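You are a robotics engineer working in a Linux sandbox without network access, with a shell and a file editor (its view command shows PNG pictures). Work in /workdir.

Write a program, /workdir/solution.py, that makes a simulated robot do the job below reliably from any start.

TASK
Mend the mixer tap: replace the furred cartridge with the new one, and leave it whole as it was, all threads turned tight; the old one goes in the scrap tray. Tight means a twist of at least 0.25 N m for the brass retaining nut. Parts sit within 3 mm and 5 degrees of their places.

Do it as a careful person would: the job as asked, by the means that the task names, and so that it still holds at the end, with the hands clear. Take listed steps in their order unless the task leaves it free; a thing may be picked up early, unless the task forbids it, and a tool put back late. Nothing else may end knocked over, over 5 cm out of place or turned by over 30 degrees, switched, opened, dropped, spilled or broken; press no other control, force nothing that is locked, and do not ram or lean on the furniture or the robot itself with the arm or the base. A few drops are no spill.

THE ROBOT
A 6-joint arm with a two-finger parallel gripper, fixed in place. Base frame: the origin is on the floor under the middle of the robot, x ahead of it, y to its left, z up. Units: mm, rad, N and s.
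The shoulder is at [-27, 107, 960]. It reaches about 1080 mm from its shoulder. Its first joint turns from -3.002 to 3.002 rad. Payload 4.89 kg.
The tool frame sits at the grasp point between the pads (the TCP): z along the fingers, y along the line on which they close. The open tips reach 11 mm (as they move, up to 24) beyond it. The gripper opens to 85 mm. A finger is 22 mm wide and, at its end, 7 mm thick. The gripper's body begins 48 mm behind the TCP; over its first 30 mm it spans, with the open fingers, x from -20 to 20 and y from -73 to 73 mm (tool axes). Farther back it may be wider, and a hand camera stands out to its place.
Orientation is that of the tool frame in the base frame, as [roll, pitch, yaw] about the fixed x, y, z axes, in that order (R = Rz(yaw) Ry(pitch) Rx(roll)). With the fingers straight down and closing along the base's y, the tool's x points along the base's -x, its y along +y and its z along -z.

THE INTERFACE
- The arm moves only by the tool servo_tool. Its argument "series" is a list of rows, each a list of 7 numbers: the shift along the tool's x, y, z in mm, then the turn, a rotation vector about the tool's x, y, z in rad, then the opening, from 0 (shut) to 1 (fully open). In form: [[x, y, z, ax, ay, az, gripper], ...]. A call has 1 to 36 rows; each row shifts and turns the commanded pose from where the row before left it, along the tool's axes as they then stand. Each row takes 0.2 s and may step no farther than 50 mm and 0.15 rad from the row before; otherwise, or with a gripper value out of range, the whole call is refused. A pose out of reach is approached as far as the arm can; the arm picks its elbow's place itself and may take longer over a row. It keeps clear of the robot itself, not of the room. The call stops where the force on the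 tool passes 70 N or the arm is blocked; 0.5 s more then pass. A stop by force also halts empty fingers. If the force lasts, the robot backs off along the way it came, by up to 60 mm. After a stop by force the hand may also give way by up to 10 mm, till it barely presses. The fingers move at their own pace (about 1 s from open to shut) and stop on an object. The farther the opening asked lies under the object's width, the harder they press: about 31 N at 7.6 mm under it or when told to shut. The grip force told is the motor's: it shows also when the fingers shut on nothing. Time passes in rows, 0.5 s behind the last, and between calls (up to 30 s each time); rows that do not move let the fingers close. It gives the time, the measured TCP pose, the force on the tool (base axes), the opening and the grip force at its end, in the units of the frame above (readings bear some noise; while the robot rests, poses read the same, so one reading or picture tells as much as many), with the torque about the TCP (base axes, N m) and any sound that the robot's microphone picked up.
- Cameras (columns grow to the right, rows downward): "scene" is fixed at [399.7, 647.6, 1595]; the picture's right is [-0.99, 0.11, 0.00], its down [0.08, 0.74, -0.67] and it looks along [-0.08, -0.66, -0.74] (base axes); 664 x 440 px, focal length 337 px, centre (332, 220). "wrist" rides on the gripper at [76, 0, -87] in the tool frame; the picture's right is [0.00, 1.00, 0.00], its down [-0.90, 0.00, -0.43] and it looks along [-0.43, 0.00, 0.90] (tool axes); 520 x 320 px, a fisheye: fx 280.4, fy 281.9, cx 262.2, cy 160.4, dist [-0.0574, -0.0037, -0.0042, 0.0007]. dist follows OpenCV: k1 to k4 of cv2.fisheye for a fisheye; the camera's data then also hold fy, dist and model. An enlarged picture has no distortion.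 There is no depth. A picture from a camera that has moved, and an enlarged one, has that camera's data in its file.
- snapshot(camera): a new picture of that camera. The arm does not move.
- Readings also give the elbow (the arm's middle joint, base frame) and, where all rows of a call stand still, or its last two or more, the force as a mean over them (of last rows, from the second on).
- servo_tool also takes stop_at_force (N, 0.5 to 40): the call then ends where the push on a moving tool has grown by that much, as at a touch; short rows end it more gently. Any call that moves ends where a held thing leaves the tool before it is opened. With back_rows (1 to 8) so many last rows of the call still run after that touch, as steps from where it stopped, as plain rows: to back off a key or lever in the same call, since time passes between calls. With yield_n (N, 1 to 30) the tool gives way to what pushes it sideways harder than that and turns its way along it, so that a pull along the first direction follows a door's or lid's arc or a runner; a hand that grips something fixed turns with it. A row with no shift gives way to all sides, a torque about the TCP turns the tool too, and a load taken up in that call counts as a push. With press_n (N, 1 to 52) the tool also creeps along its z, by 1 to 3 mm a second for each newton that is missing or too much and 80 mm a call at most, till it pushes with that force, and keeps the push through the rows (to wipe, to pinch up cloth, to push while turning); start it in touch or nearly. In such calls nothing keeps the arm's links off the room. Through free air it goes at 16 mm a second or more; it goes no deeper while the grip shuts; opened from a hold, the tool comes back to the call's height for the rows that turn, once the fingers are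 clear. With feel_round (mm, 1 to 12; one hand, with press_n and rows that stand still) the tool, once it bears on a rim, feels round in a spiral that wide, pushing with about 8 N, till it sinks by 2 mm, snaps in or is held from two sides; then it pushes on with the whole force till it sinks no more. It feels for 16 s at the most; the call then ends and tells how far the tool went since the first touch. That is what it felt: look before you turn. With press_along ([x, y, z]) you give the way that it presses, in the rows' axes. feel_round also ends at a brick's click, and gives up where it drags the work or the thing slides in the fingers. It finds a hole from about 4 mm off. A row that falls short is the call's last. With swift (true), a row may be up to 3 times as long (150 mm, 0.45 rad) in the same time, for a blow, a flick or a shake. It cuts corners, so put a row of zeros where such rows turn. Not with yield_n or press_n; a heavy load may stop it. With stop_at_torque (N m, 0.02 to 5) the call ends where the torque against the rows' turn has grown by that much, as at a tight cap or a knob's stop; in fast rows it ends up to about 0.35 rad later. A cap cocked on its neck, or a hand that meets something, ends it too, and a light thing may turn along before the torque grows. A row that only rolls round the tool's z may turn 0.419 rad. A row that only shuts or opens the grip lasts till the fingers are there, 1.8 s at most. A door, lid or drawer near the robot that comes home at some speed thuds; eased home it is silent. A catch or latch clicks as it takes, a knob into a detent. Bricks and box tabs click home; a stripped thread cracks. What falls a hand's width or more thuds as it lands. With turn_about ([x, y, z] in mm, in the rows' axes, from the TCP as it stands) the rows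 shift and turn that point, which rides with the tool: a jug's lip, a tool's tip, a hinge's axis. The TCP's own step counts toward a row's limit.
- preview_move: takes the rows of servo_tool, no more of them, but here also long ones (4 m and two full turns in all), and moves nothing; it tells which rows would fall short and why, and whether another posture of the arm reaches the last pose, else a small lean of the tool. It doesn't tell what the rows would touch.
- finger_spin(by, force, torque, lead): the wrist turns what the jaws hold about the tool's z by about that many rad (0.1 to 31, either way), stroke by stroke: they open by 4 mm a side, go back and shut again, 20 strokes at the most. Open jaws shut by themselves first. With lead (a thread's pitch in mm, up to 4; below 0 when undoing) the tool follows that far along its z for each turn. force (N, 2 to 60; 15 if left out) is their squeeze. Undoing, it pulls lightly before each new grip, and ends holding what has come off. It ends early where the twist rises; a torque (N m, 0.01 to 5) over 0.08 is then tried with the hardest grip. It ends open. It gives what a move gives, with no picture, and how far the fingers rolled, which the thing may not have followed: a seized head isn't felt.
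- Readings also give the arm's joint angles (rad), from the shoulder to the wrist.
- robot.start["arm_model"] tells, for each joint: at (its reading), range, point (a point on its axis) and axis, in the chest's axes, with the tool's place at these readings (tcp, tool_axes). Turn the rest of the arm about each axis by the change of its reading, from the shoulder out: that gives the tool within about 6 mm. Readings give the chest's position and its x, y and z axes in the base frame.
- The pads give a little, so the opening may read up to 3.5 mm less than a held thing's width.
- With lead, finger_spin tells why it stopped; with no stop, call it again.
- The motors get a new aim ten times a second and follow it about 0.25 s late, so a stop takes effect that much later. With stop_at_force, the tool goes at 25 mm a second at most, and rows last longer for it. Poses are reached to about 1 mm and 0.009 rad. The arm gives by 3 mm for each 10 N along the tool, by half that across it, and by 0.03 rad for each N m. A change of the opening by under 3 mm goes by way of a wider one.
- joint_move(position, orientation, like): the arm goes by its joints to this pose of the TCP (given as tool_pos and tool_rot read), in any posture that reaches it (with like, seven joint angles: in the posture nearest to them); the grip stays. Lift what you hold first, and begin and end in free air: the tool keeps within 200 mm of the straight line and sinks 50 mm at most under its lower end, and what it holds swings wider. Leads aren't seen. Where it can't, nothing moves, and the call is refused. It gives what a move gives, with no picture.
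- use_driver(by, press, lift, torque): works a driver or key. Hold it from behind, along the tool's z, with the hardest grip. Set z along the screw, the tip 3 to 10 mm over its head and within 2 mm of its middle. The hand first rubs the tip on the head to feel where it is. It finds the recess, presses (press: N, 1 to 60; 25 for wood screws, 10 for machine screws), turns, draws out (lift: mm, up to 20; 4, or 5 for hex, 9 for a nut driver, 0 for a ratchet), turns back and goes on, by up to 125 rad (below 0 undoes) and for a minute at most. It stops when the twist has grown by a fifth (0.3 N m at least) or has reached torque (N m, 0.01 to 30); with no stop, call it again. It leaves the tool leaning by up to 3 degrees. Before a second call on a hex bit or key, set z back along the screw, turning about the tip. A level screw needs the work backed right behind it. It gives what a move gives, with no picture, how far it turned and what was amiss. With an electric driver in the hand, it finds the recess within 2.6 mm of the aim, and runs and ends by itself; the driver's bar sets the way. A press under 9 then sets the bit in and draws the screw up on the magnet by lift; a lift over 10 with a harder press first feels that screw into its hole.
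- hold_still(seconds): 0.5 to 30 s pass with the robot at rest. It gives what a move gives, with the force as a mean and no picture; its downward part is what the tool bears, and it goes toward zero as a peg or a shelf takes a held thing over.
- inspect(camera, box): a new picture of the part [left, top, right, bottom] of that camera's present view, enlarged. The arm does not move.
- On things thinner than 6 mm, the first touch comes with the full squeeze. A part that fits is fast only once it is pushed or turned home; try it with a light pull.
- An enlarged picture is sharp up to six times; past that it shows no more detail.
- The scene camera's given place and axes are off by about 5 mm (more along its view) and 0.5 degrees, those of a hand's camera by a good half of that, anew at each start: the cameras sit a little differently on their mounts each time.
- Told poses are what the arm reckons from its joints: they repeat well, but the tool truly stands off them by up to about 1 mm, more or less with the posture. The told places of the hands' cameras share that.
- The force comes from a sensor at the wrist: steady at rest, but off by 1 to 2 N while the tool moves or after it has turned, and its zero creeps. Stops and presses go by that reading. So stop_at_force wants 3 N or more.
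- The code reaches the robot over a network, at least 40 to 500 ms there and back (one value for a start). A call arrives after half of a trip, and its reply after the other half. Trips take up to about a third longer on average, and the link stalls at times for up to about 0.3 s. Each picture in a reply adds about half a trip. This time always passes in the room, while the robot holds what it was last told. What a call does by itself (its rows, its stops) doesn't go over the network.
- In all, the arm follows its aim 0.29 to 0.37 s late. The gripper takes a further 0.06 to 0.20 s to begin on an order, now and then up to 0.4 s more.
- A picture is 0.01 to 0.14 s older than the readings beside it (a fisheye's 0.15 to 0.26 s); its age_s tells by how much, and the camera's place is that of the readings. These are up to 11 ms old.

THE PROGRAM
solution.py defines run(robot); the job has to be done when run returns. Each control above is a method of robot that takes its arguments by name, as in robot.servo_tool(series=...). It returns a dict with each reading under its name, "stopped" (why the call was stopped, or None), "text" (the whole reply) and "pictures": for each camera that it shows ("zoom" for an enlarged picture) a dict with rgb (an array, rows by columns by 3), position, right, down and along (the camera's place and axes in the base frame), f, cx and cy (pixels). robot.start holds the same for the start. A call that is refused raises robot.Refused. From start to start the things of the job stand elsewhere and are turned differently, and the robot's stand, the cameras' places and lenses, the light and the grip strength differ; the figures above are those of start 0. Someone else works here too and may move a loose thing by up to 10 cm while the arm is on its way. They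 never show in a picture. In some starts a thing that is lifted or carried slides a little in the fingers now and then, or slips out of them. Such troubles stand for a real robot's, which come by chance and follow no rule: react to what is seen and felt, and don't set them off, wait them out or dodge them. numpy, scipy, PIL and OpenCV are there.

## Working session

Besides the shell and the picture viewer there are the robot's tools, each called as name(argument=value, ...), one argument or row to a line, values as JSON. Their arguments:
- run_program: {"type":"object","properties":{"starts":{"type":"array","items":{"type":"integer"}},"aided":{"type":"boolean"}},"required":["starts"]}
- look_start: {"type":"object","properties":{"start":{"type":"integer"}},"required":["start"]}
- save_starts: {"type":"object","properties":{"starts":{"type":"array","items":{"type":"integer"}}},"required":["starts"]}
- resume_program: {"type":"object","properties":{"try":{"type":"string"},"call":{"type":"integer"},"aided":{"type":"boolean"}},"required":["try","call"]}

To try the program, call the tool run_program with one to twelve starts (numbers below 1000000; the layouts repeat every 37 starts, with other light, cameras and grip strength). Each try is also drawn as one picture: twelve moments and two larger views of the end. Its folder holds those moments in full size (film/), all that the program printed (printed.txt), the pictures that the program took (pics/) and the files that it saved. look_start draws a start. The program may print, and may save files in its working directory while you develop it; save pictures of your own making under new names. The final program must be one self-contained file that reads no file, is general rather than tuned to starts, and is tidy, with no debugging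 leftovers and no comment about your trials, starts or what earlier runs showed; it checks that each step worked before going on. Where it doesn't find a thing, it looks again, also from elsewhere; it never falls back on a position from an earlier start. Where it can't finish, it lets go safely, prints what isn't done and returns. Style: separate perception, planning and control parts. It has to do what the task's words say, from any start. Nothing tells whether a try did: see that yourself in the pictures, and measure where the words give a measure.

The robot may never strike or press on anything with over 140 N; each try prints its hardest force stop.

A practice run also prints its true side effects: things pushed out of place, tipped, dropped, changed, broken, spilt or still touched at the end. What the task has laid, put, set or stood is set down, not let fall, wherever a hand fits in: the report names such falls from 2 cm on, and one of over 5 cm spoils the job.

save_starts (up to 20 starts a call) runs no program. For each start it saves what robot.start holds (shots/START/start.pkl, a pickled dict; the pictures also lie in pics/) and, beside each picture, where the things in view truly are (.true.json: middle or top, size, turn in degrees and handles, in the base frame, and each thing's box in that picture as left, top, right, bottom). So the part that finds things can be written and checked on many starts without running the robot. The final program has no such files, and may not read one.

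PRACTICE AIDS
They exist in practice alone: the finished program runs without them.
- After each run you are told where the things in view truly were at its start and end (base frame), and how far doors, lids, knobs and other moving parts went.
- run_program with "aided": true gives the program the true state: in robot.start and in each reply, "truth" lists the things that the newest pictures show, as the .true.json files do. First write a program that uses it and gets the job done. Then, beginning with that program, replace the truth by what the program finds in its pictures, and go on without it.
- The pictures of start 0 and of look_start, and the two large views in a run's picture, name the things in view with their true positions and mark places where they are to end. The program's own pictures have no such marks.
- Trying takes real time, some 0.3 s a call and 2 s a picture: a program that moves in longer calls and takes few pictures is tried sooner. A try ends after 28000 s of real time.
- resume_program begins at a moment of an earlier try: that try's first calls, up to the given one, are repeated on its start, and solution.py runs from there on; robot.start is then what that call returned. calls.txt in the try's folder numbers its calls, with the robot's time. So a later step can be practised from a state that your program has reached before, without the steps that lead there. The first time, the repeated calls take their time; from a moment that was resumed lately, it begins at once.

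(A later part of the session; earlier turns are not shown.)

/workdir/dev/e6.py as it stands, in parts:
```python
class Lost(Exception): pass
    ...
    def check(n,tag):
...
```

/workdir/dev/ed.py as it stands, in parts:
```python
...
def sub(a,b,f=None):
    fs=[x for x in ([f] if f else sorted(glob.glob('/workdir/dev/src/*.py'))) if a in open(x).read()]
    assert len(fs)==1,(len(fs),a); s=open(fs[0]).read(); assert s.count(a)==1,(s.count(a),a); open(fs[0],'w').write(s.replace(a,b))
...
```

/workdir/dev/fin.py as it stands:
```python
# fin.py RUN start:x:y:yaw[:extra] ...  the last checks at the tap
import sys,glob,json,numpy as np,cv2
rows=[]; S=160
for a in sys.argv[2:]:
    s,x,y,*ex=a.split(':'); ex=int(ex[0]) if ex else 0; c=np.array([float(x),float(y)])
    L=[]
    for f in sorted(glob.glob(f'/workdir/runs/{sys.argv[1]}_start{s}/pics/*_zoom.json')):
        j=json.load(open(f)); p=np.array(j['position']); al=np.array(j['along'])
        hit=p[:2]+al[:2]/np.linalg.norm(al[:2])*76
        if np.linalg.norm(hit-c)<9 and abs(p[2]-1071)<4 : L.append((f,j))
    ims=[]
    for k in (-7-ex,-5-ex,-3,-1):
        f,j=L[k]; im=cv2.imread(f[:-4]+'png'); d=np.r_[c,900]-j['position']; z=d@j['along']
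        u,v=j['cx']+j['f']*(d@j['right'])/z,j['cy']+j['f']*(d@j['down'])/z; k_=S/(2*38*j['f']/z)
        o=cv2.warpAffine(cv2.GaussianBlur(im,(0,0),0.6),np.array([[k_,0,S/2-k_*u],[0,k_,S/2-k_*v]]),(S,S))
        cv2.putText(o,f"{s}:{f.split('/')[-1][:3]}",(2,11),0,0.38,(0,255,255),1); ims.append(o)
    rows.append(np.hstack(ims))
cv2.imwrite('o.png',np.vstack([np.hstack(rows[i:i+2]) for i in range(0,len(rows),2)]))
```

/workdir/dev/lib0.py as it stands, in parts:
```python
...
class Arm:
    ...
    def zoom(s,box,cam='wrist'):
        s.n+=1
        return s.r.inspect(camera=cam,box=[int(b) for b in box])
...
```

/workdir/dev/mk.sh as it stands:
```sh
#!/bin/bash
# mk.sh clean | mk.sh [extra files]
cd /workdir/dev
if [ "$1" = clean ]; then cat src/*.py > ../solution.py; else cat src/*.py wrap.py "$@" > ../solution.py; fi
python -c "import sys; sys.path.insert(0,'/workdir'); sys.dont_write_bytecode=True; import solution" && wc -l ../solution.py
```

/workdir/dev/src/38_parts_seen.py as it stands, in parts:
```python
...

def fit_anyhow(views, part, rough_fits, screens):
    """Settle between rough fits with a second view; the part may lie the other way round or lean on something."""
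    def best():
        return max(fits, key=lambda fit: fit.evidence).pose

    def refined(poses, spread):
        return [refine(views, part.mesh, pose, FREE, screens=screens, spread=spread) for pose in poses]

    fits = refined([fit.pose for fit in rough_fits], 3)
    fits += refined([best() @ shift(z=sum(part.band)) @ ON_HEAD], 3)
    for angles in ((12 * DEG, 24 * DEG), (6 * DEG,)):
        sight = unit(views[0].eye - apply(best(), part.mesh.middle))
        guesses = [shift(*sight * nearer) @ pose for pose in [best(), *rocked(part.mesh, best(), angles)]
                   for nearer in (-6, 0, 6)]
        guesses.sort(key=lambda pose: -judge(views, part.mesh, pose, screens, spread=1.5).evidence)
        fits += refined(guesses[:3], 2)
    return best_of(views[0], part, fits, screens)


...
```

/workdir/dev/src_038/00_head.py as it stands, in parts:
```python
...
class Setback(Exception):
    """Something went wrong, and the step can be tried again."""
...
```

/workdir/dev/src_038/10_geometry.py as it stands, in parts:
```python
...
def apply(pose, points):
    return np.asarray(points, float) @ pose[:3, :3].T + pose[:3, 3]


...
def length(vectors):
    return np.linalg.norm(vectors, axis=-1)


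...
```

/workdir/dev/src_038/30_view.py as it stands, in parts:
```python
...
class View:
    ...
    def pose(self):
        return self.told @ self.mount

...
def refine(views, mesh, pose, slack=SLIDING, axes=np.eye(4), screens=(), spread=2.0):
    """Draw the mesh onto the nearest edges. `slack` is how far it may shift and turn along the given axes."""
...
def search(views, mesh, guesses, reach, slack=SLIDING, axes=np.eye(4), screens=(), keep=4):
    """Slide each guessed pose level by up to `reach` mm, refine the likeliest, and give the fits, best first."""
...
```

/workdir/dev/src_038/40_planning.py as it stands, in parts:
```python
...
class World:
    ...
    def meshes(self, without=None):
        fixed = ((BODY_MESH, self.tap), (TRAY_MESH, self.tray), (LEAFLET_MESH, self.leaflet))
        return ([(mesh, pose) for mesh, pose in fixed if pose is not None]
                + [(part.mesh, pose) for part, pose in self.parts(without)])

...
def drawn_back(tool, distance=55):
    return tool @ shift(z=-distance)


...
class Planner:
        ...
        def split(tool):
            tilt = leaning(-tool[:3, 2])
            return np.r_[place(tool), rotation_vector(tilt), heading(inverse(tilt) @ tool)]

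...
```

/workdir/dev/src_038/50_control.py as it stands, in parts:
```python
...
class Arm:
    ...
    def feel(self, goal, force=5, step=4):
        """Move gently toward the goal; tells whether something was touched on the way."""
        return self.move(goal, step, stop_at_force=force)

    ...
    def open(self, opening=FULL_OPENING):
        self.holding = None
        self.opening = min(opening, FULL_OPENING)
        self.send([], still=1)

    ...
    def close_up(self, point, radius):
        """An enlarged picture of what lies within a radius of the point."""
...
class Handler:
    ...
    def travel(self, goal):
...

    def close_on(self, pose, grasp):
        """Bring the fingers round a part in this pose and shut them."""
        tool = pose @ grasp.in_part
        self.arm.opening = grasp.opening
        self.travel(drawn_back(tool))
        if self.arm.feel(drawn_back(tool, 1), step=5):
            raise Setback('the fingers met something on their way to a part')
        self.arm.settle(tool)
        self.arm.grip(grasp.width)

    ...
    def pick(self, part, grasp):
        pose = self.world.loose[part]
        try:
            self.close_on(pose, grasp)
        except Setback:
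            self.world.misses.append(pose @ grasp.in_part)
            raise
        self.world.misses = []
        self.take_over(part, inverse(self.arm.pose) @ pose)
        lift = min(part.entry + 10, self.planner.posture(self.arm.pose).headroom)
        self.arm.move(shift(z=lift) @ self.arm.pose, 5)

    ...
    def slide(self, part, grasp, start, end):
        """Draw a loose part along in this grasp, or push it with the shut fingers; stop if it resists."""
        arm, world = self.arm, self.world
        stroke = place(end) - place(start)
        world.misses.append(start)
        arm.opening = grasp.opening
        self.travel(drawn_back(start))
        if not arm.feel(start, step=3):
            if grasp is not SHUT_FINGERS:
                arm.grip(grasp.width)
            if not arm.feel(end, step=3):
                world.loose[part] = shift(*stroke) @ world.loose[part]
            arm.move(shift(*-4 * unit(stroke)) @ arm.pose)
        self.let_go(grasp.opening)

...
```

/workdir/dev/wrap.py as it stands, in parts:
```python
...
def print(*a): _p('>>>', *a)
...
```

```bash
cd /workdir/dev; sed -n '28,50p' ../runs/040_start186473/calls.txt | tr '\n' ';'; ls ../runs/040_start186473/film; python fin.py 040 137045:831:376 828120:640:-392 477984:781:-322:2 216650:853:-322 748327:530:-225:1 805773:745:-357 255696:819:-429 804611:781:-322 846884:831:375 264477:853:-323 942881:851:-321 942881:851:-321; cp o.png fin040.png
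```

```text
28 62.3 s servo_tool;29 63.8 s servo_tool;30 64.1 s inspect;31 67.6 s servo_tool;32 67.9 s inspect;33 74.2 s servo_tool;34 75.7 s servo_tool;35 78.8 s servo_tool;36 80.2 s servo_tool;37 81.4 s servo_tool;38 82.7 s servo_tool;39 84.1 s servo_tool;40 86.9 s servo_tool;41 89.0 s servo_tool;42 90.4 s servo_tool;43 92.1 s servo_tool;44 93.2 s servo_tool;45 95.7 s servo_tool;46 95.9 s inspect;47 100.1 s servo_tool;48 100.3 s snapshot;49 102.5 s servo_tool;50 102.8 s snapshot;00_0s.png
01_12s.png
02_33s.png
03_48s.png
04_62s.png
05_74s.png
06_92s.png
07_106s.png
08_120s.png
09_138s.png
10_164s.png
11_182s.png
```

View /workdir/runs/040_start186473/film.png

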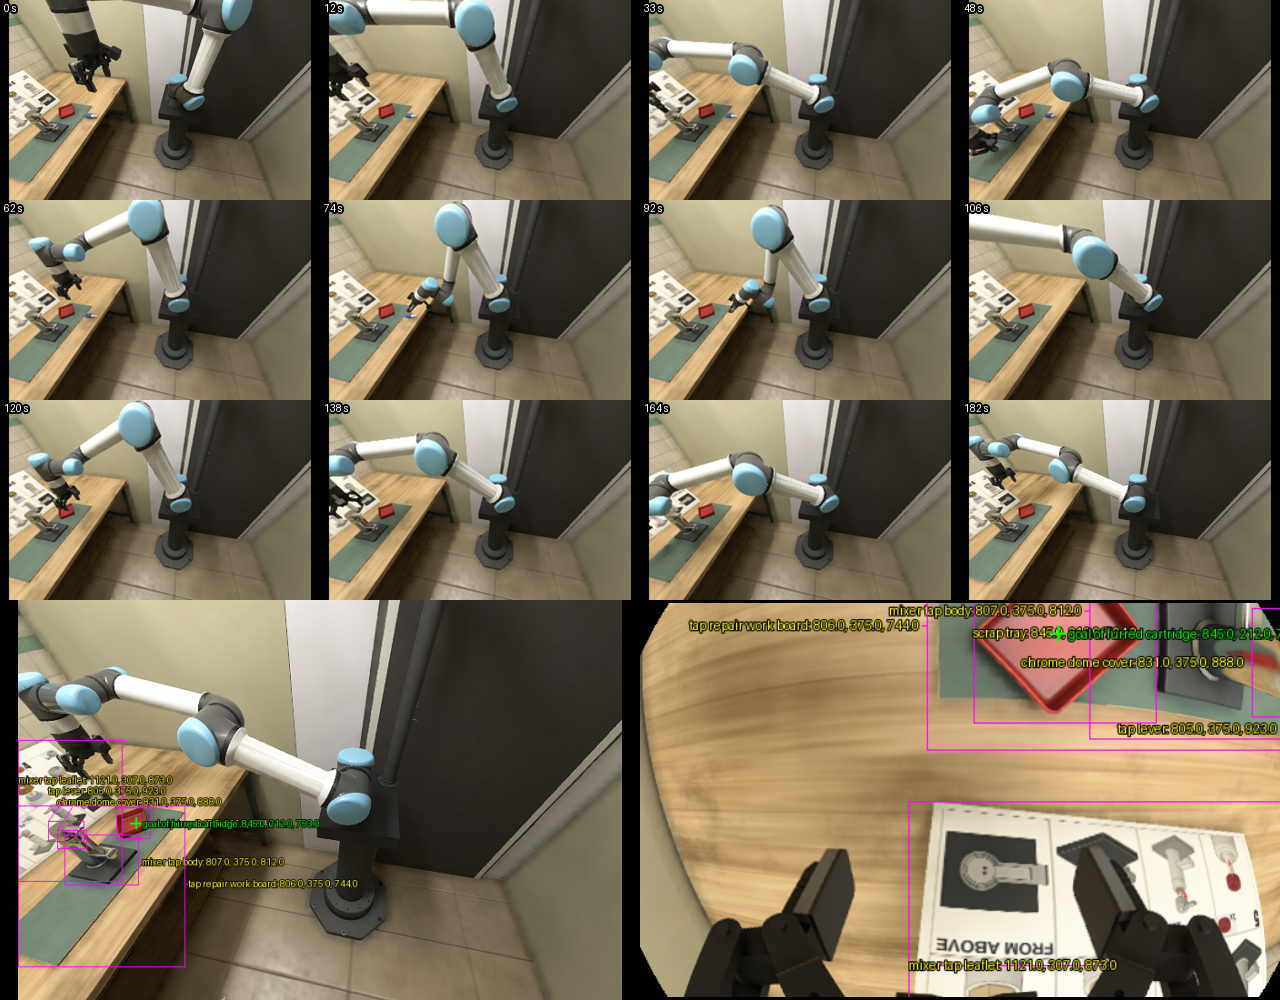

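View /workdir/dev/fin040.png

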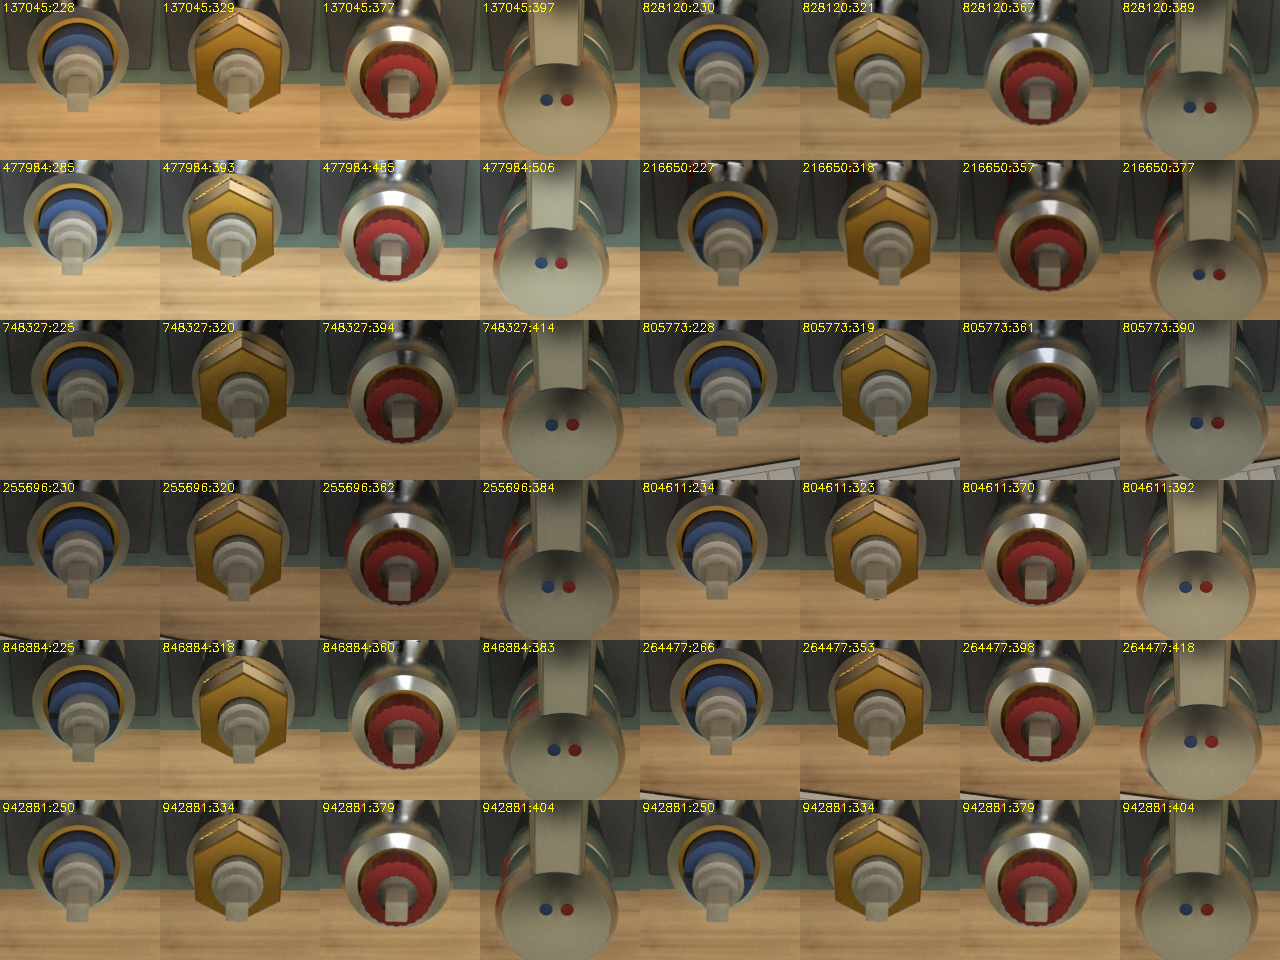

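```bash
cd /workdir/dev; ./mk.sh
```

```text
2334 ../solution.py
```

run_program(
  starts=[186473],
  aided=true,
)

```text
start 186473: the program ran to its end; ended at 747 s after 359 calls; force stops 0; side effects: none; picture: runs/041_start186473/film.png
truly, at the start (base frame, mm): new cartridge middle [639.0, 213.0, 758.0], turned -84.0 degrees; chrome dome cover middle [830.0, 375.0, 888.0], turned -90.0 degrees; tap lever middle [804.0, 375.0, 923.0], turned -90.0 degrees; scrap tray top [844.0, 212.0, 753.0], turned -45.0 degrees
truly, at the end (base frame, mm): chrome dome cover middle [833.0, 376.0, 888.0], turned -90.0 degrees; tap lever middle [807.0, 376.0, 923.0], turned -91.0 degrees; furred cartridge middle [845.0, 212.0, 793.0], turned -95.0 degrees; scrap tray top [845.0, 212.0, 753.0], turned -45.0 degrees; scrap tray middle [845.0, 212.0, 764.0], turned -45.0 degrees; mixer tap body middle [809.0, 376.0, 812.0], turned -90.0 degrees; tap repair work board middle [806.0, 375.0, 744.0], turned -90.0 degrees; mixer tap leaflet middle [1121.0, 307.0, 873.0], turned -97.0 degrees
The nut was tightened to 0.52 N m.
calls 360 cpu 48
```

```bash
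cd /workdir/dev; ./mk.sh clean; cmp ../solution.py solution_039.py && echo same; grep -n '' ../runs/041_start186473/trace.txt | awk -F'[][]' '($2>=30 && $2<=47) || $2==""' | cut -c1-230 | sed -n 1,50p
```

```text
2269 ../solution.py
same
11:>>> Done: find the tap.
48:  * touch_board -> 749.40 0.2s
51:>>> Done: measure the workplace.
55:[30] look_at/close_up inspect
56:[31] look_from/travel n5  t=67.9 p=[568.1, 213.7, 878.4] F=[-1.3, 0.3, 1.0] Tz=-0.02 w=85.1 j6=0.168   
57:[32] look_at/close_up inspect
60:  * fitting_grasp new cartridge -> None 0.0s
63:[33] close_on/travel n4  t=74.6 p=[600.6, 209.5, 857.0] F=[-1.9, 0.8, 1.5] Tz=-0.1 w=51.2 j6=0.038   
64:[34] close_on/travel n3  t=76.1 p=[600.7, 209.6, 806.9] F=[-1.5, 0.6, 1.7] Tz=-0.07 w=51.2 j6=0.038   
65:[35] close_on/feel n11 {'stop_at_force': 5} t=79.2 p=[638.4, 213.2, 769.2] F=[-0.4, -0.2, -0.2] Tz=0.02 w=51.2 j6=0.028   
66:[36] close_on/settle n2  t=80.5 p=[639.6, 213.5, 768.5] F=[-0.5, -0.1, -0.3] Tz=0.01 w=51.2 j6=0.028   
67:[37] close_on/grip n1  t=82.0 p=[639.5, 213.6, 768.5] F=[-0.3, -0.4, 0.0] Tz=0.01 w=34.3 j6=0.037   
68:[38] improve_lie/pick n8  t=84.6 p=[639.5, 213.6, 807.1] F=[-0.2, -0.3, -1.0] Tz=0.01 w=34.3 j6=0.037   
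69:[39] set_down/travel n5  t=86.6 p=[639.5, 213.4, 897.3] F=[-0.2, -0.2, -1.2] Tz=-0.01 w=34.3 j6=0.037   
70:[40] set_down/travel n18  t=91.0 p=[752.8, 158.2, 897.2] F=[1.3, -0.6, -0.4] Tz=0.0 w=34.3 j6=0.447   
71:[41] set_down/travel n4  t=92.7 p=[753.0, 158.1, 839.6] F=[1.9, -0.6, -0.2] Tz=0.05 w=34.3 j6=0.449   
72:[42] set_down/feel n10 {'stop_at_force': 5} t=95.6 p=[753.0, 158.1, 794.1] F=[-0.7, -0.2, -0.4] Tz=-0.06 w=34.3 j6=0.449   
73:[43] set_down/feel n12 {'stop_at_force': 4} t=97.8 p=[753.4, 158.0, 788.9] F=[0.5, 0.0, 0.4] Tz=0.02 w=34.3 j6=0.449  stopped in row 7: the force on the tool changed by as much as was asked; the commanded pose now lies on the r
74:[44] let_go/open n1  t=99.3 p=[753.4, 158.0, 788.8] F=[0.0, 0.1, -0.3] Tz=0.0 w=51.2 j6=0.449   
75:[45] set_down/let_go n4  t=100.9 p=[783.0, 132.7, 827.8] F=[0.2, 0.3, -0.3] Tz=0.02 w=51.5 j6=0.428   
76:[46] look_from/travel n1  t=102.0 p=[782.3, 132.8, 857.9] F=[0.3, 0.0, -0.4] Tz=0.01 w=85.1 j6=0.428   
77:[47] look_from/travel n12  t=105.3 p=[742.6, 165.1, 929.2] F=[-0.1, 0.2, -1.7] Tz=0.02 w=85.1 j6=0.047   
83:>>> Done: stand the new cartridge ready.
109:>>> Done: take off the lever.
140:>>> Done: take off the limiter ring.
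168:>>> Done: take off the dome.
243:>>> Done: take off the retaining nut.
277:>>> Done: put the furred cartridge in the scrap tray.
309:>>> Done: fit the new cartridge.
399:>>> The nut was tightened to 0.52 N m.
410:>>> Done: fit the retaining nut.
445:>>> Done: fit the dome.
476:>>> Done: fit the limiter ring.
513:>>> Done: fit the lever.
518:>>> Done: see that the furred cartridge is still in the tray.
```

```bash
cd /workdir/dev; for f in $(grep -l 'DROP dome\|dome): the part has slipped' ../runs/03[0-8]_*/trace.txt); do if grep -q 'Done: fit the dome' $f; then echo "$f snaps heard while fitting the dome: $(sed -n '/Done: fit the retaining nut/,/Done: fit the dome/p' $f | grep -v 'snapshot' | grep -c ' snap')"; fi; done
cat > ../solution.py <<'E'
def run(robot):
    print(robot.start['text'][:900])
E
```

```text
../runs/037_start14/trace.txt snaps heard while fitting the dome: 1
../runs/037_start21/trace.txt snaps heard while fitting the dome: 1
../runs/037_start27/trace.txt snaps heard while fitting the dome: 1
../runs/037_start3/trace.txt snaps heard while fitting the dome: 1
../runs/037_start35/trace.txt snaps heard while fitting the dome: 1
../runs/038_start10/trace.txt snaps heard while fitting the dome: 1
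../runs/038_start3/trace.txt snaps heard while fitting the dome: 1
../runs/038_start31/trace.txt snaps heard while fitting the dome: 1
../runs/038_start4/trace.txt snaps heard while fitting the dome: 1
../runs/038_start9/trace.txt snaps heard while fitting the dome: 1
```

resume_program(
  try="040_start186473",
  call=42,
)

```text
start 186473: the program ran to its end; ended at 91 s after 0 calls; force stops 0; side effects: mixer cartridge on the floor; picture: runs/042_start186473/film.png
truly, at the start (base frame, mm): new cartridge middle [639.0, 213.0, 758.0], turned -84.0 degrees; chrome dome cover middle [830.0, 375.0, 888.0], turned -90.0 degrees; tap lever middle [804.0, 375.0, 923.0], turned -90.0 degrees; scrap tray top [844.0, 212.0, 753.0], turned -45.0 degrees
truly, at the end (base frame, mm): new cartridge middle [533.0, 614.0, 18.0], turned -33.0 degrees; chrome dome cover middle [831.0, 375.0, 888.0], turned -90.0 degrees; tap lever middle [805.0, 375.0, 923.0], turned -90.0 degrees; scrap tray top [845.0, 212.0, 753.0], turned -45.0 degrees; scrap tray middle [845.0, 212.0, 764.0], turned -45.0 degrees; tap repair work board middle [806.0, 375.0, 744.0], turned -90.0 degrees; mixer tap body middle [807.0, 375.0, 812.0], turned -90.0 degrees
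clock: 90.4
tool_pos: [637.8, 213.0, 805.6]
tool_rot: [3.138, 0.78, -3.04]
ft_force: [-0.2, -0.4, -0.6]
mean force: [-0.03, -0.44, -0.38]
torque: [0.06, -0.08, 0.02]
width: 36.3
finger_force: 0.1
joint angles: [0.145, 0.686, 0.0, 2.218, 3.684, 1.599, 0.031]
elbow: [326.1, 46.0, 1289.0]
joints allow a turn about the tool's z of: [2.967, -2.967]
chest position: [0.1, -0.0, 960.1]
chest axes: [[1.0, 0.0, 0.0], [0.0, 1.0, 0.0], [0.0, 0.0, 1.0]]
```

```bash
cd /workdir/dev; ./mk.sh clean; cmp ../solution.py solution_039.py && echo same
```

```text
2269 ../solution.py
same
```

```bash
cd /workdir/dev; cat > ../solution.py <<'E'
def run(robot):
    print(robot.start['stopped'], {k: robot.start.get(k) for k in ('clock','tool_pos','tool_rot','ft_force','width','finger_force','heard')})
    r = robot.inspect(camera='wrist', box=[140, 60, 380, 300])
    print([t for t in r['truth'] if 'cartridge' in str(t)])
E
```

```text
(no output)
```

resume_program(
  try="040_start186473",
  call=39,
  aided=true,
)

```text
start 186473: the program ran to its end; ended at 85 s after 1 calls; force stops 0; side effects: mixer cartridge is still touched; picture: runs/043_start186473/film.png
truly, at the start (base frame, mm): new cartridge middle [639.0, 213.0, 758.0], turned -84.0 degrees; chrome dome cover middle [830.0, 375.0, 888.0], turned -90.0 degrees; tap lever middle [804.0, 375.0, 923.0], turned -90.0 degrees; scrap tray top [844.0, 212.0, 753.0], turned -45.0 degrees
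truly, at the end (base frame, mm): new cartridge middle [670.0, 231.0, 758.0], turned 135.0 degrees; heat limiter ring middle [831.0, 374.0, 906.0], turned -90.0 degrees; chrome dome cover middle [831.0, 375.0, 888.0], turned -90.0 degrees; tap lever middle [805.0, 375.0, 923.0], turned -90.0 degrees; scrap tray top [845.0, 212.0, 753.0], turned -45.0 degrees; scrap tray middle [845.0, 212.0, 764.0], turned -45.0 degrees; tap repair work board middle [806.0, 375.0, 744.0], turned -90.0 degrees; mixer tap body middle [807.0, 375.0, 812.0], turned -90.0 degrees
None {'clock': 84.1, 'tool_pos': [634.6, 214.0, 769.3], 'tool_rot': [3.131, 0.775, -3.032], 'ft_force': [-12.6, -0.2, 2.9], 'width': 32.0, 'finger_force': 29.5, 'heard': None}
[{'name': 'new cartridge', 'centre': [670.0, 231.0, 757.0], 'size': [35.0, 35.0, 80.0], 'yaw': 135.0, 'tilt': 90, 'foot_top_z': [733.0, 782.0]}]
```

resume_program(
  try="040_start186473",
  call=40,
  aided=true,
)

```text
start 186473: the program ran to its end; ended at 87 s after 1 calls; force stops 0; side effects: mixer cartridge on the floor; picture: runs/044_start186473/film.png
truly, at the start (base frame, mm): new cartridge middle [639.0, 213.0, 758.0], turned -84.0 degrees; chrome dome cover middle [830.0, 375.0, 888.0], turned -90.0 degrees; tap lever middle [804.0, 375.0, 923.0], turned -90.0 degrees; scrap tray top [844.0, 212.0, 753.0], turned -45.0 degrees
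truly, at the end (base frame, mm): new cartridge middle [593.0, 394.0, 758.0], turned -63.0 degrees; chrome dome cover middle [831.0, 375.0, 888.0], turned -90.0 degrees; tap lever middle [805.0, 375.0, 923.0], turned -90.0 degrees; scrap tray top [845.0, 212.0, 753.0], turned -45.0 degrees; scrap tray middle [845.0, 212.0, 764.0], turned -45.0 degrees; tap repair work board middle [806.0, 375.0, 744.0], turned -90.0 degrees; mixer tap body middle [807.0, 375.0, 812.0], turned -90.0 degrees
stopped in row 8: the held thing left the tool; the commanded pose is now the measured one {'clock': 86.9, 'tool_pos': [637.8, 213.0, 805.7], 'tool_rot': [3.138, 0.78, -3.042], 'ft_force': [-0.1, -0.4, -0.6], 'width': 20.5, 'finger_force': 0.0, 'heard': None}
[{'name': 'new cartridge', 'centre': [609.0, 363.0, 758.0], 'size': [35.0, 35.0, 80.0], 'yaw': 117.0, 'tilt': 90, 'foot_top_z': [735.0, 780.0]}]
```

```bash
cd /workdir/dev; ./mk.sh clean; cmp ../solution.py solution_039.py && echo same; ls ../runs/043_start186473/pics ../runs/044_start186473/pics
```

```text
2269 ../solution.py
same
../runs/043_start186473/pics:
053_zoom.json
053_zoom.png

../runs/044_start186473/pics:
055_zoom.json
055_zoom.png
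```

```bash
cd /workdir/dev; python - <<'E'
import cv2,numpy as np,glob
fs=sorted(glob.glob('/workdir/runs/040_start186473/pics/*zoom.png'))[7:9]+['/workdir/runs/043_start186473/pics/053_zoom.png']
ims=[]
for f in fs:
    im=cv2.resize(cv2.imread(f),(400,400),interpolation=cv2.INTER_AREA); cv2.putText(im,f.split('/')[-1][:3],(4,16),0,0.6,(0,255,255),1); ims.append(im)
cv2.imwrite('o.png',np.hstack(ims))
E
```

```text
(no output)
```

View /workdir/dev/o.png

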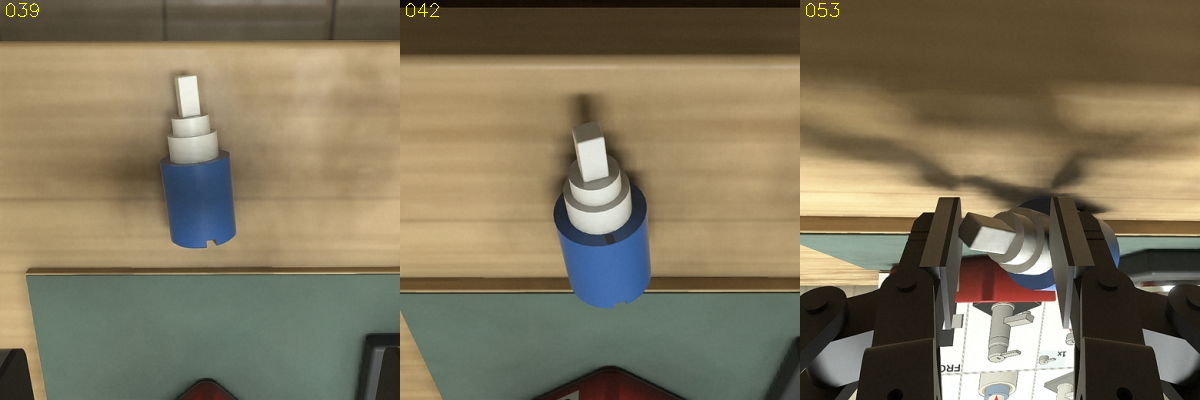

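```bash
cd /workdir/dev; cat wrap.py | sed -n 1,70p; python - <<'E'
import glob,re,numpy as np
out=[]
for f in sorted(glob.glob('/workdir/runs/0[23][0-9]_*/trace.txt')):
    if int(f.split('/')[3][:3])<29: continue
    L=[l for l in open(f) if l.startswith('[') and 'F=' in l]
    for a,b,c in zip(L,L[1:],L[2:]):
        if 'close_on/grip' in b and '/pick' in c:
            F=[np.array(eval(re.search(r'F=(\[.*?\])',x).group(1))) for x in (a,b)]
            d=F[1]-F[0]; out.append((round(float(np.hypot(*d[:2])),1),round(float(d[2]),1),round(float(np.hypot(*F[1][:2])),1),f.split('/')[3],b.split()[0],'LOST' if 'left the tool' in c else ''))
out.sort(reverse=True); print(len(out)); [print(o) for o in out[:10]]
E
cat > ../solution.py <<'E'
def run(robot):
    print(robot.start['stopped'], {k: robot.start.get(k) for k in ('clock','tool_pos','ft_force','width','heard')})
    r = robot.inspect(camera='wrist', box=[140, 60, 380, 300])
    print([t for t in r['truth'] if 'cartridge' in str(t)])
E
```

```text
# ---------------- development tracing (not part of the final program)
import pickle as _pk, time as _tm, traceback as _tb
np.set_printoptions(precision=1, suppress=True, linewidth=200)
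_LOG = []; _OUT = []; _J = [None]; _LASTT = {}
def _p(*a): _OUT.append(' '.join(str(x) for x in a))
_print = print
def print(*a): _p('>>>', *a)
def _ps(T):
    if T is None: return 'None'
    w = _J[0].world
    L = inverse(w.board) @ T if w.board is not None else T
    return f'{place(T)} b{place(L)} h{heading(L)/DEG:.1f} l{lean(T)/DEG:.1f}'
def _fmt(v):
    if isinstance(v, Part): return v.name
    if isinstance(v, Fit): return f'Fit({_ps(v.pose)} q={v.quality:.2f}/{v.weakest:.2f} seen={v.seen:.0f})'
    if isinstance(v, Grasp): return f'Grasp({place(v.in_part)} z{v.in_part[:3,2].round(2).tolist()} y{v.in_part[:3,1].round(2).tolist()} {v.opening:.0f})'
    if isinstance(v, np.ndarray): return _ps(v) if v.shape == (4, 4) and length(place(v)) > 400 else (f'{place(v)} r{rotation_vector(v)/DEG}' if v.shape == (4, 4) else str(v.ravel()[:8]))
    if isinstance(v, tuple): return '(' + ', '.join(map(_fmt, v)) + ')'
    if isinstance(v, float): return f'{v:.2f}'
    if v is None or isinstance(v, (bool, int, str, np.bool_)): return str(v)
    return '.'
def _trace(owner, name):
    f = owner[name] if isinstance(owner, dict) else getattr(owner, name)
    def g(*a, **k):
        t = _tm.process_time(); r = f(*a, **k)
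        _p(f'  * {name}', *[x.name for x in a if isinstance(x, Part)], '->', _fmt(r), f'{_tm.process_time()-t:.1f}s')
        if isinstance(r, Fit) and _LOG: _LOG[-1].setdefault('fits', []).append((name, ([x.name for x in a if isinstance(x, Part)] + ['tap'])[0], r.pose, r.quality))
        return r
    owner.__setitem__(name, g) if isinstance(owner, dict) else setattr(owner, name, g)
for _n in 'find_board find_leaflet find_tray solve_mount fit_standing fit_anyhow fit_held fit_on_tap fit_tap fit_roughly'.split():
    if _n in globals(): _trace(globals(), _n)
for _c, _ns in ((Planner, 'fitting_grasp regrasp tray_pose nudge'), (Lookout, 'check_tap examine'), (Handler, 'touch_board')):
    for _n in _ns.split(): _trace(_c, _n)
class _Proxy:
    def __init__(s, robot): s._r = robot; s.start = robot.start; s.Refused = robot.Refused; s._log('start', {}, robot.start)
    def _log(s, name, kw, d):
        e = dict(d); e['pictures'] = {c: dict(p, rgb=cv2.imencode('.png', p['rgb'])[1]) for c, p in (d.get('pictures') or {}).items()}
        w = _J[0].world if _J[0] else None
        st = None if w is None else dict(board=w.board, tap=w.tap, tray=w.tray, leaflet=w.leaflet, fitted={p.name: v for p, v in w.fitted.items()}, loose={p.name: v for p, v in w.loose.items()}, held=w.held and w.held.name, in_hand=w.in_hand, mount=_J[0].arm.mount, cast=_J[0].arm.cast, pose=_J[0].arm.pose, width=_J[0].arm.width, opening=_J[0].arm.opening)
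        _LOG.append(dict(name=name, kw=kw, reply=e, state=st))
        who = '/'.join([f.name for f in _tb.extract_stack()[:-2] if f.name not in ('g', '_call', 'send', 'follow', 'move', '<lambda>')][-2:])
        if name == 'servo_tool':
            S = np.array(kw['series']); o = {k: v for k, v in kw.items() if k != 'series'}
            _p(f"[{len(_LOG)-1}] {who} n{len(S)} {o or ''} t={d['clock']} p={d['tool_pos']} F={d['ft_force']} Tz={d['torque'][2]} w={d['width']} j6={d['joint angles'][-1]}", d.get('heard') or '', (d['stopped'] or '')[:110], 'OUT OF REACH' if 'out of reach' in d['text'] else '')
        else: _p(f'[{len(_LOG)-1}] {who} {name}')
        for t in d.get('truth') or []:
            if 'centre' in t and name != 'servo_tool':
                k = (t['centre'], t['yaw'], t['tilt'])
                if _LASTT.get(t['name']) != k: _LASTT[t['name']] = k; _p('     TRUE', t['name'], *k, t['foot_top_z'])
    def __getattr__(s, name):
        def call(**kw):
            d = getattr(s._r, name)(**kw); s._log(name, kw, d); return d
        return call
def _main(job): job.run()
def run(robot):
    try:
        _J[0] = Job(_Proxy(robot)); _main(_J[0])
    except BaseException: _p('>>> CRASH', _tb.format_exc())
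    finally:
        _pk.dump(_LOG, open('log.pkl', 'wb')); open('trace.txt', 'w').write('\n'.join(_OUT) + '\n')
        for l in _OUT:
            if l.startswith('>>>') and not l.startswith('>>> Done') and not ('slipped' in l and 'SALT' in globals()): _print(l[4:][-900:])
        _print('calls', len(_LOG), 'cpu', round(_tm.process_time()))
379
(1.6, -0.4, 1.3, '035_start13', '[580]', '')
(1.2, 0.5, 0.8, '029_start105', '[187]', '')
(1.2, 0.0, 0.5, '029_start111', '[350]', '')
(1.1, 0.4, 0.5, '035_start13', '[251]', '')
(1.1, 0.1, 0.8, '035_start2', '[388]', '')
(1.0, 0.3, 0.7, '037_start10', '[244]', 'LOST')
(1.0, 0.1, 1.8, '037_start14', '[480]', '')
(1.0, -0.2, 0.3, '035_start1', '[501]', '')
(0.9, 1.4, 1.0, '029_start109', '[374]', '')
(0.9, 0.5, 0.1, '029_start108', '[299]', '')
```

resume_program(
  try="040_start186473",
  call=34,
  aided=true,
)

```text
start 186473: the program ran to its end; ended at 76 s after 1 calls; force stops 0; side effects: none; picture: runs/045_start186473/film.png
truly, at the start (base frame, mm): new cartridge middle [639.0, 213.0, 758.0], turned -84.0 degrees; chrome dome cover middle [830.0, 375.0, 888.0], turned -90.0 degrees; tap lever middle [804.0, 375.0, 923.0], turned -90.0 degrees; scrap tray top [844.0, 212.0, 753.0], turned -45.0 degrees
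truly, at the end (base frame, mm): new cartridge middle [671.0, 226.0, 758.0], turned 143.0 degrees; chrome dome cover middle [830.0, 375.0, 888.0], turned -90.0 degrees; tap lever middle [804.0, 375.0, 923.0], turned -90.0 degrees; scrap tray top [844.0, 212.0, 753.0], turned -45.0 degrees; scrap tray middle [844.0, 212.0, 764.0], turned -45.0 degrees; tap repair work board middle [805.0, 375.0, 744.0], turned -90.0 degrees; mixer tap body middle [806.0, 375.0, 812.0], turned -90.0 degrees
None {'clock': 75.7, 'tool_pos': [599.9, 209.7, 807.2], 'ft_force': [-1.6, 0.7, 1.7], 'width': 51.2, 'heard': None}
[{'name': 'new cartridge', 'centre': [671.0, 226.0, 758.0], 'size': [35.0, 35.0, 80.0], 'yaw': 143.0, 'tilt': 90, 'foot_top_z': [733.0, 782.0]}]
```

```bash
cd /workdir/dev; ./mk.sh clean; cmp ../solution.py solution_039.py && echo same
```

```text
2269 ../solution.py
same
```

```bash
cd /workdir/dev; cp -r src src_040; cat ed.py | head -30; cat drops.py; python - <<'E'
from ed import *
sub('''def fit_anyhow(views, part, rough_fits, screens):''','''def unmoved(view, part, pose, screens):
    """Whether a part still shows in this pose."""
    fit = refine([view], part.mesh, pose, screens=screens)
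    return fit.quality > -1


def fit_anyhow(views, part, rough_fits, screens):''')
sub('''    def close_on(self, pose, grasp):
        """Bring the fingers round a part in this pose and shut them."""
        tool = pose @ grasp.in_part
        self.arm.opening = grasp.opening
        self.travel(drawn_back(tool))
        if self.arm.feel(drawn_back(tool, 1), step=5):
            raise Setback('the fingers met something on their way to a part')
''','''    def see_unmoved(self, part):
        """Make sure that a loose part still lies where it was seen; after two misses the fingers have to tell."""
        world = self.world
        if len(world.misses) < 2:
            view = self.arm.close_up(apply(world.loose[part], part.mesh.middle), part.mesh.radius + 15)
            if not unmoved(view, part, world.loose[part], world.meshes(without=part)):
                raise Setback(f'the {part.name} is no longer where it was seen')

    def close_on(self, pose, grasp, check=lambda: None):
        """Bring the fingers round a part in this pose and shut them, with a check before each of the two."""
        tool = pose @ grasp.in_part
        self.arm.opening = grasp.opening
        self.travel(drawn_back(tool))
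        check()
        if self.arm.feel(drawn_back(tool, 1), step=5):
            raise Setback('the fingers met something on their way to a part')
        check()
''')
sub('''            self.close_on(pose, grasp)
        except Setback:''','''            self.close_on(pose, grasp, functools.partial(self.see_unmoved, part))
            if length(self.arm.force[:2]) > 6:
                raise Setback(f'the {part.name} is gripped askew')
        except Setback:''')
sub('''        self.travel(drawn_back(start))
''','''        self.travel(drawn_back(start))
        self.see_unmoved(part)
''')
E
./mk.sh drops.py; python - <<'E'
import glob,re,numpy as np
out=[]
for f in sorted(glob.glob('/workdir/runs/0[23][0-9]_*/trace.txt')):
    if int(f.split('/')[3][:3])<29: continue
    L=[l for l in open(f) if l.startswith('[') and 'F=' in l]
    for a,b,c in zip(L,L[1:],L[2:]):
        if 'close_on/grip' in b and '/pick' in c:
            out.append(round(float(np.hypot(*eval(re.search(r'F=(\[.*?\])',b).group(1))[:2])),1))
print(sorted(out)[-10:])
E
```

```text
import glob
def sub(a,b,f=None):
    fs=[x for x in ([f] if f else sorted(glob.glob('/workdir/dev/src/*.py'))) if a in open(x).read()]
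    assert len(fs)==1,(len(fs),a); s=open(fs[0]).read(); assert s.count(a)==1,(s.count(a),a); open(fs[0],'w').write(s.replace(a,b))
def repl(name,text):
    """replace a whole def (by its 'def name(' line) with text"""
    hits=[]
    for f in sorted(glob.glob('/workdir/dev/src/*.py')):
        L=open(f).read().split('\n')
        hits+=[(f,L,i) for i,l in enumerate(L) if l.strip().startswith(f'def {name}(')]
    assert len(hits)==1,(name,len(hits)); f,L,i=hits[0]; ind=len(L[i])-len(L[i].lstrip()); j=i+1
    while j<len(L) and (not L[j].strip() or len(L[j])-len(L[j].lstrip())>ind): j+=1
    if text.strip():
        while not L[j-1].strip(): j-=1
        L[i:j]=text.strip('\n').split('\n')
    else: L[i:j]=[]
    open(f,'w').write('\n'.join(L))
if __name__=='__main__':
    import sys
    for name in sys.argv[1:]:
      for f in sorted(glob.glob('/workdir/dev/src/*.py')):
        L=open(f).read().split('\n')
        for i,l in enumerate(L):
            if l.strip().startswith((f'def {name}(',f'class {name}:')):
                ind=len(l)-len(l.lstrip()); j=i+1
                while j<len(L) and (not L[j].strip() or len(L[j])-len(L[j].lstrip())>ind): j+=1
                print('\n'.join(L[i:j]).rstrip()+'\n')


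# practice only: lets go of carried parts now and then
SALT = 5; RATE = 1 / 45
Job.ATTEMPTS = 8
_RNG = [None]
def _getattr(s, name):
    def call(**kw):
        job = _J[0]
        if _RNG[0] is None: _RNG[0] = np.random.default_rng([SALT, int(abs(s.start['tool_pos'][0]) * 10), int(abs(s.start['tool_pos'][1]) * 10)])
        if name == 'servo_tool' and job.world.held and job.arm.holding and list(kw) == ['series']:
            rows = [list(r) for r in kw['series']]
            hit = [i for i, r in enumerate(rows) if length(np.array(r[:3])) > 4 and _RNG[0].random() < RATE]
            if hit and s.__dict__.setdefault('_n', {}).get(job.world.held.name, 0) < 2:
                s._n[job.world.held.name] = s._n.get(job.world.held.name, 0) + 1
                k = hit[0]; rows = (rows + [[0] * 6 + rows[-1][6:]] * 3)[:k + 4]
                rows = rows[:k + 1] + [r[:6] + [min(1, (job.arm.holding + 10) / 85)] for r in rows[k + 1:]]
                d = s._r.servo_tool(series=rows); d['stopped'] = 'DROP: the held thing left the tool'
                s._log(name, dict(series=rows), d)
                _p('DROP', job.world.held.name); return d
        d = getattr(s._r, name)(**kw); s._log(name, kw, d); return d
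    return call
_Proxy.__getattr__ = _getattr
2376 ../solution.py
[1.1, 1.2, 1.2, 1.3, 1.3, 1.3, 1.6, 1.6, 1.7, 1.8]
```

```bash
cd /workdir/dev; sed -i 's/^SALT = 5; RATE = 1 \/ 45/SALT = 6; RATE = 1 \/ 80/' drops.py; ./mk.sh drops.py
```

```text
2376 ../solution.py
```

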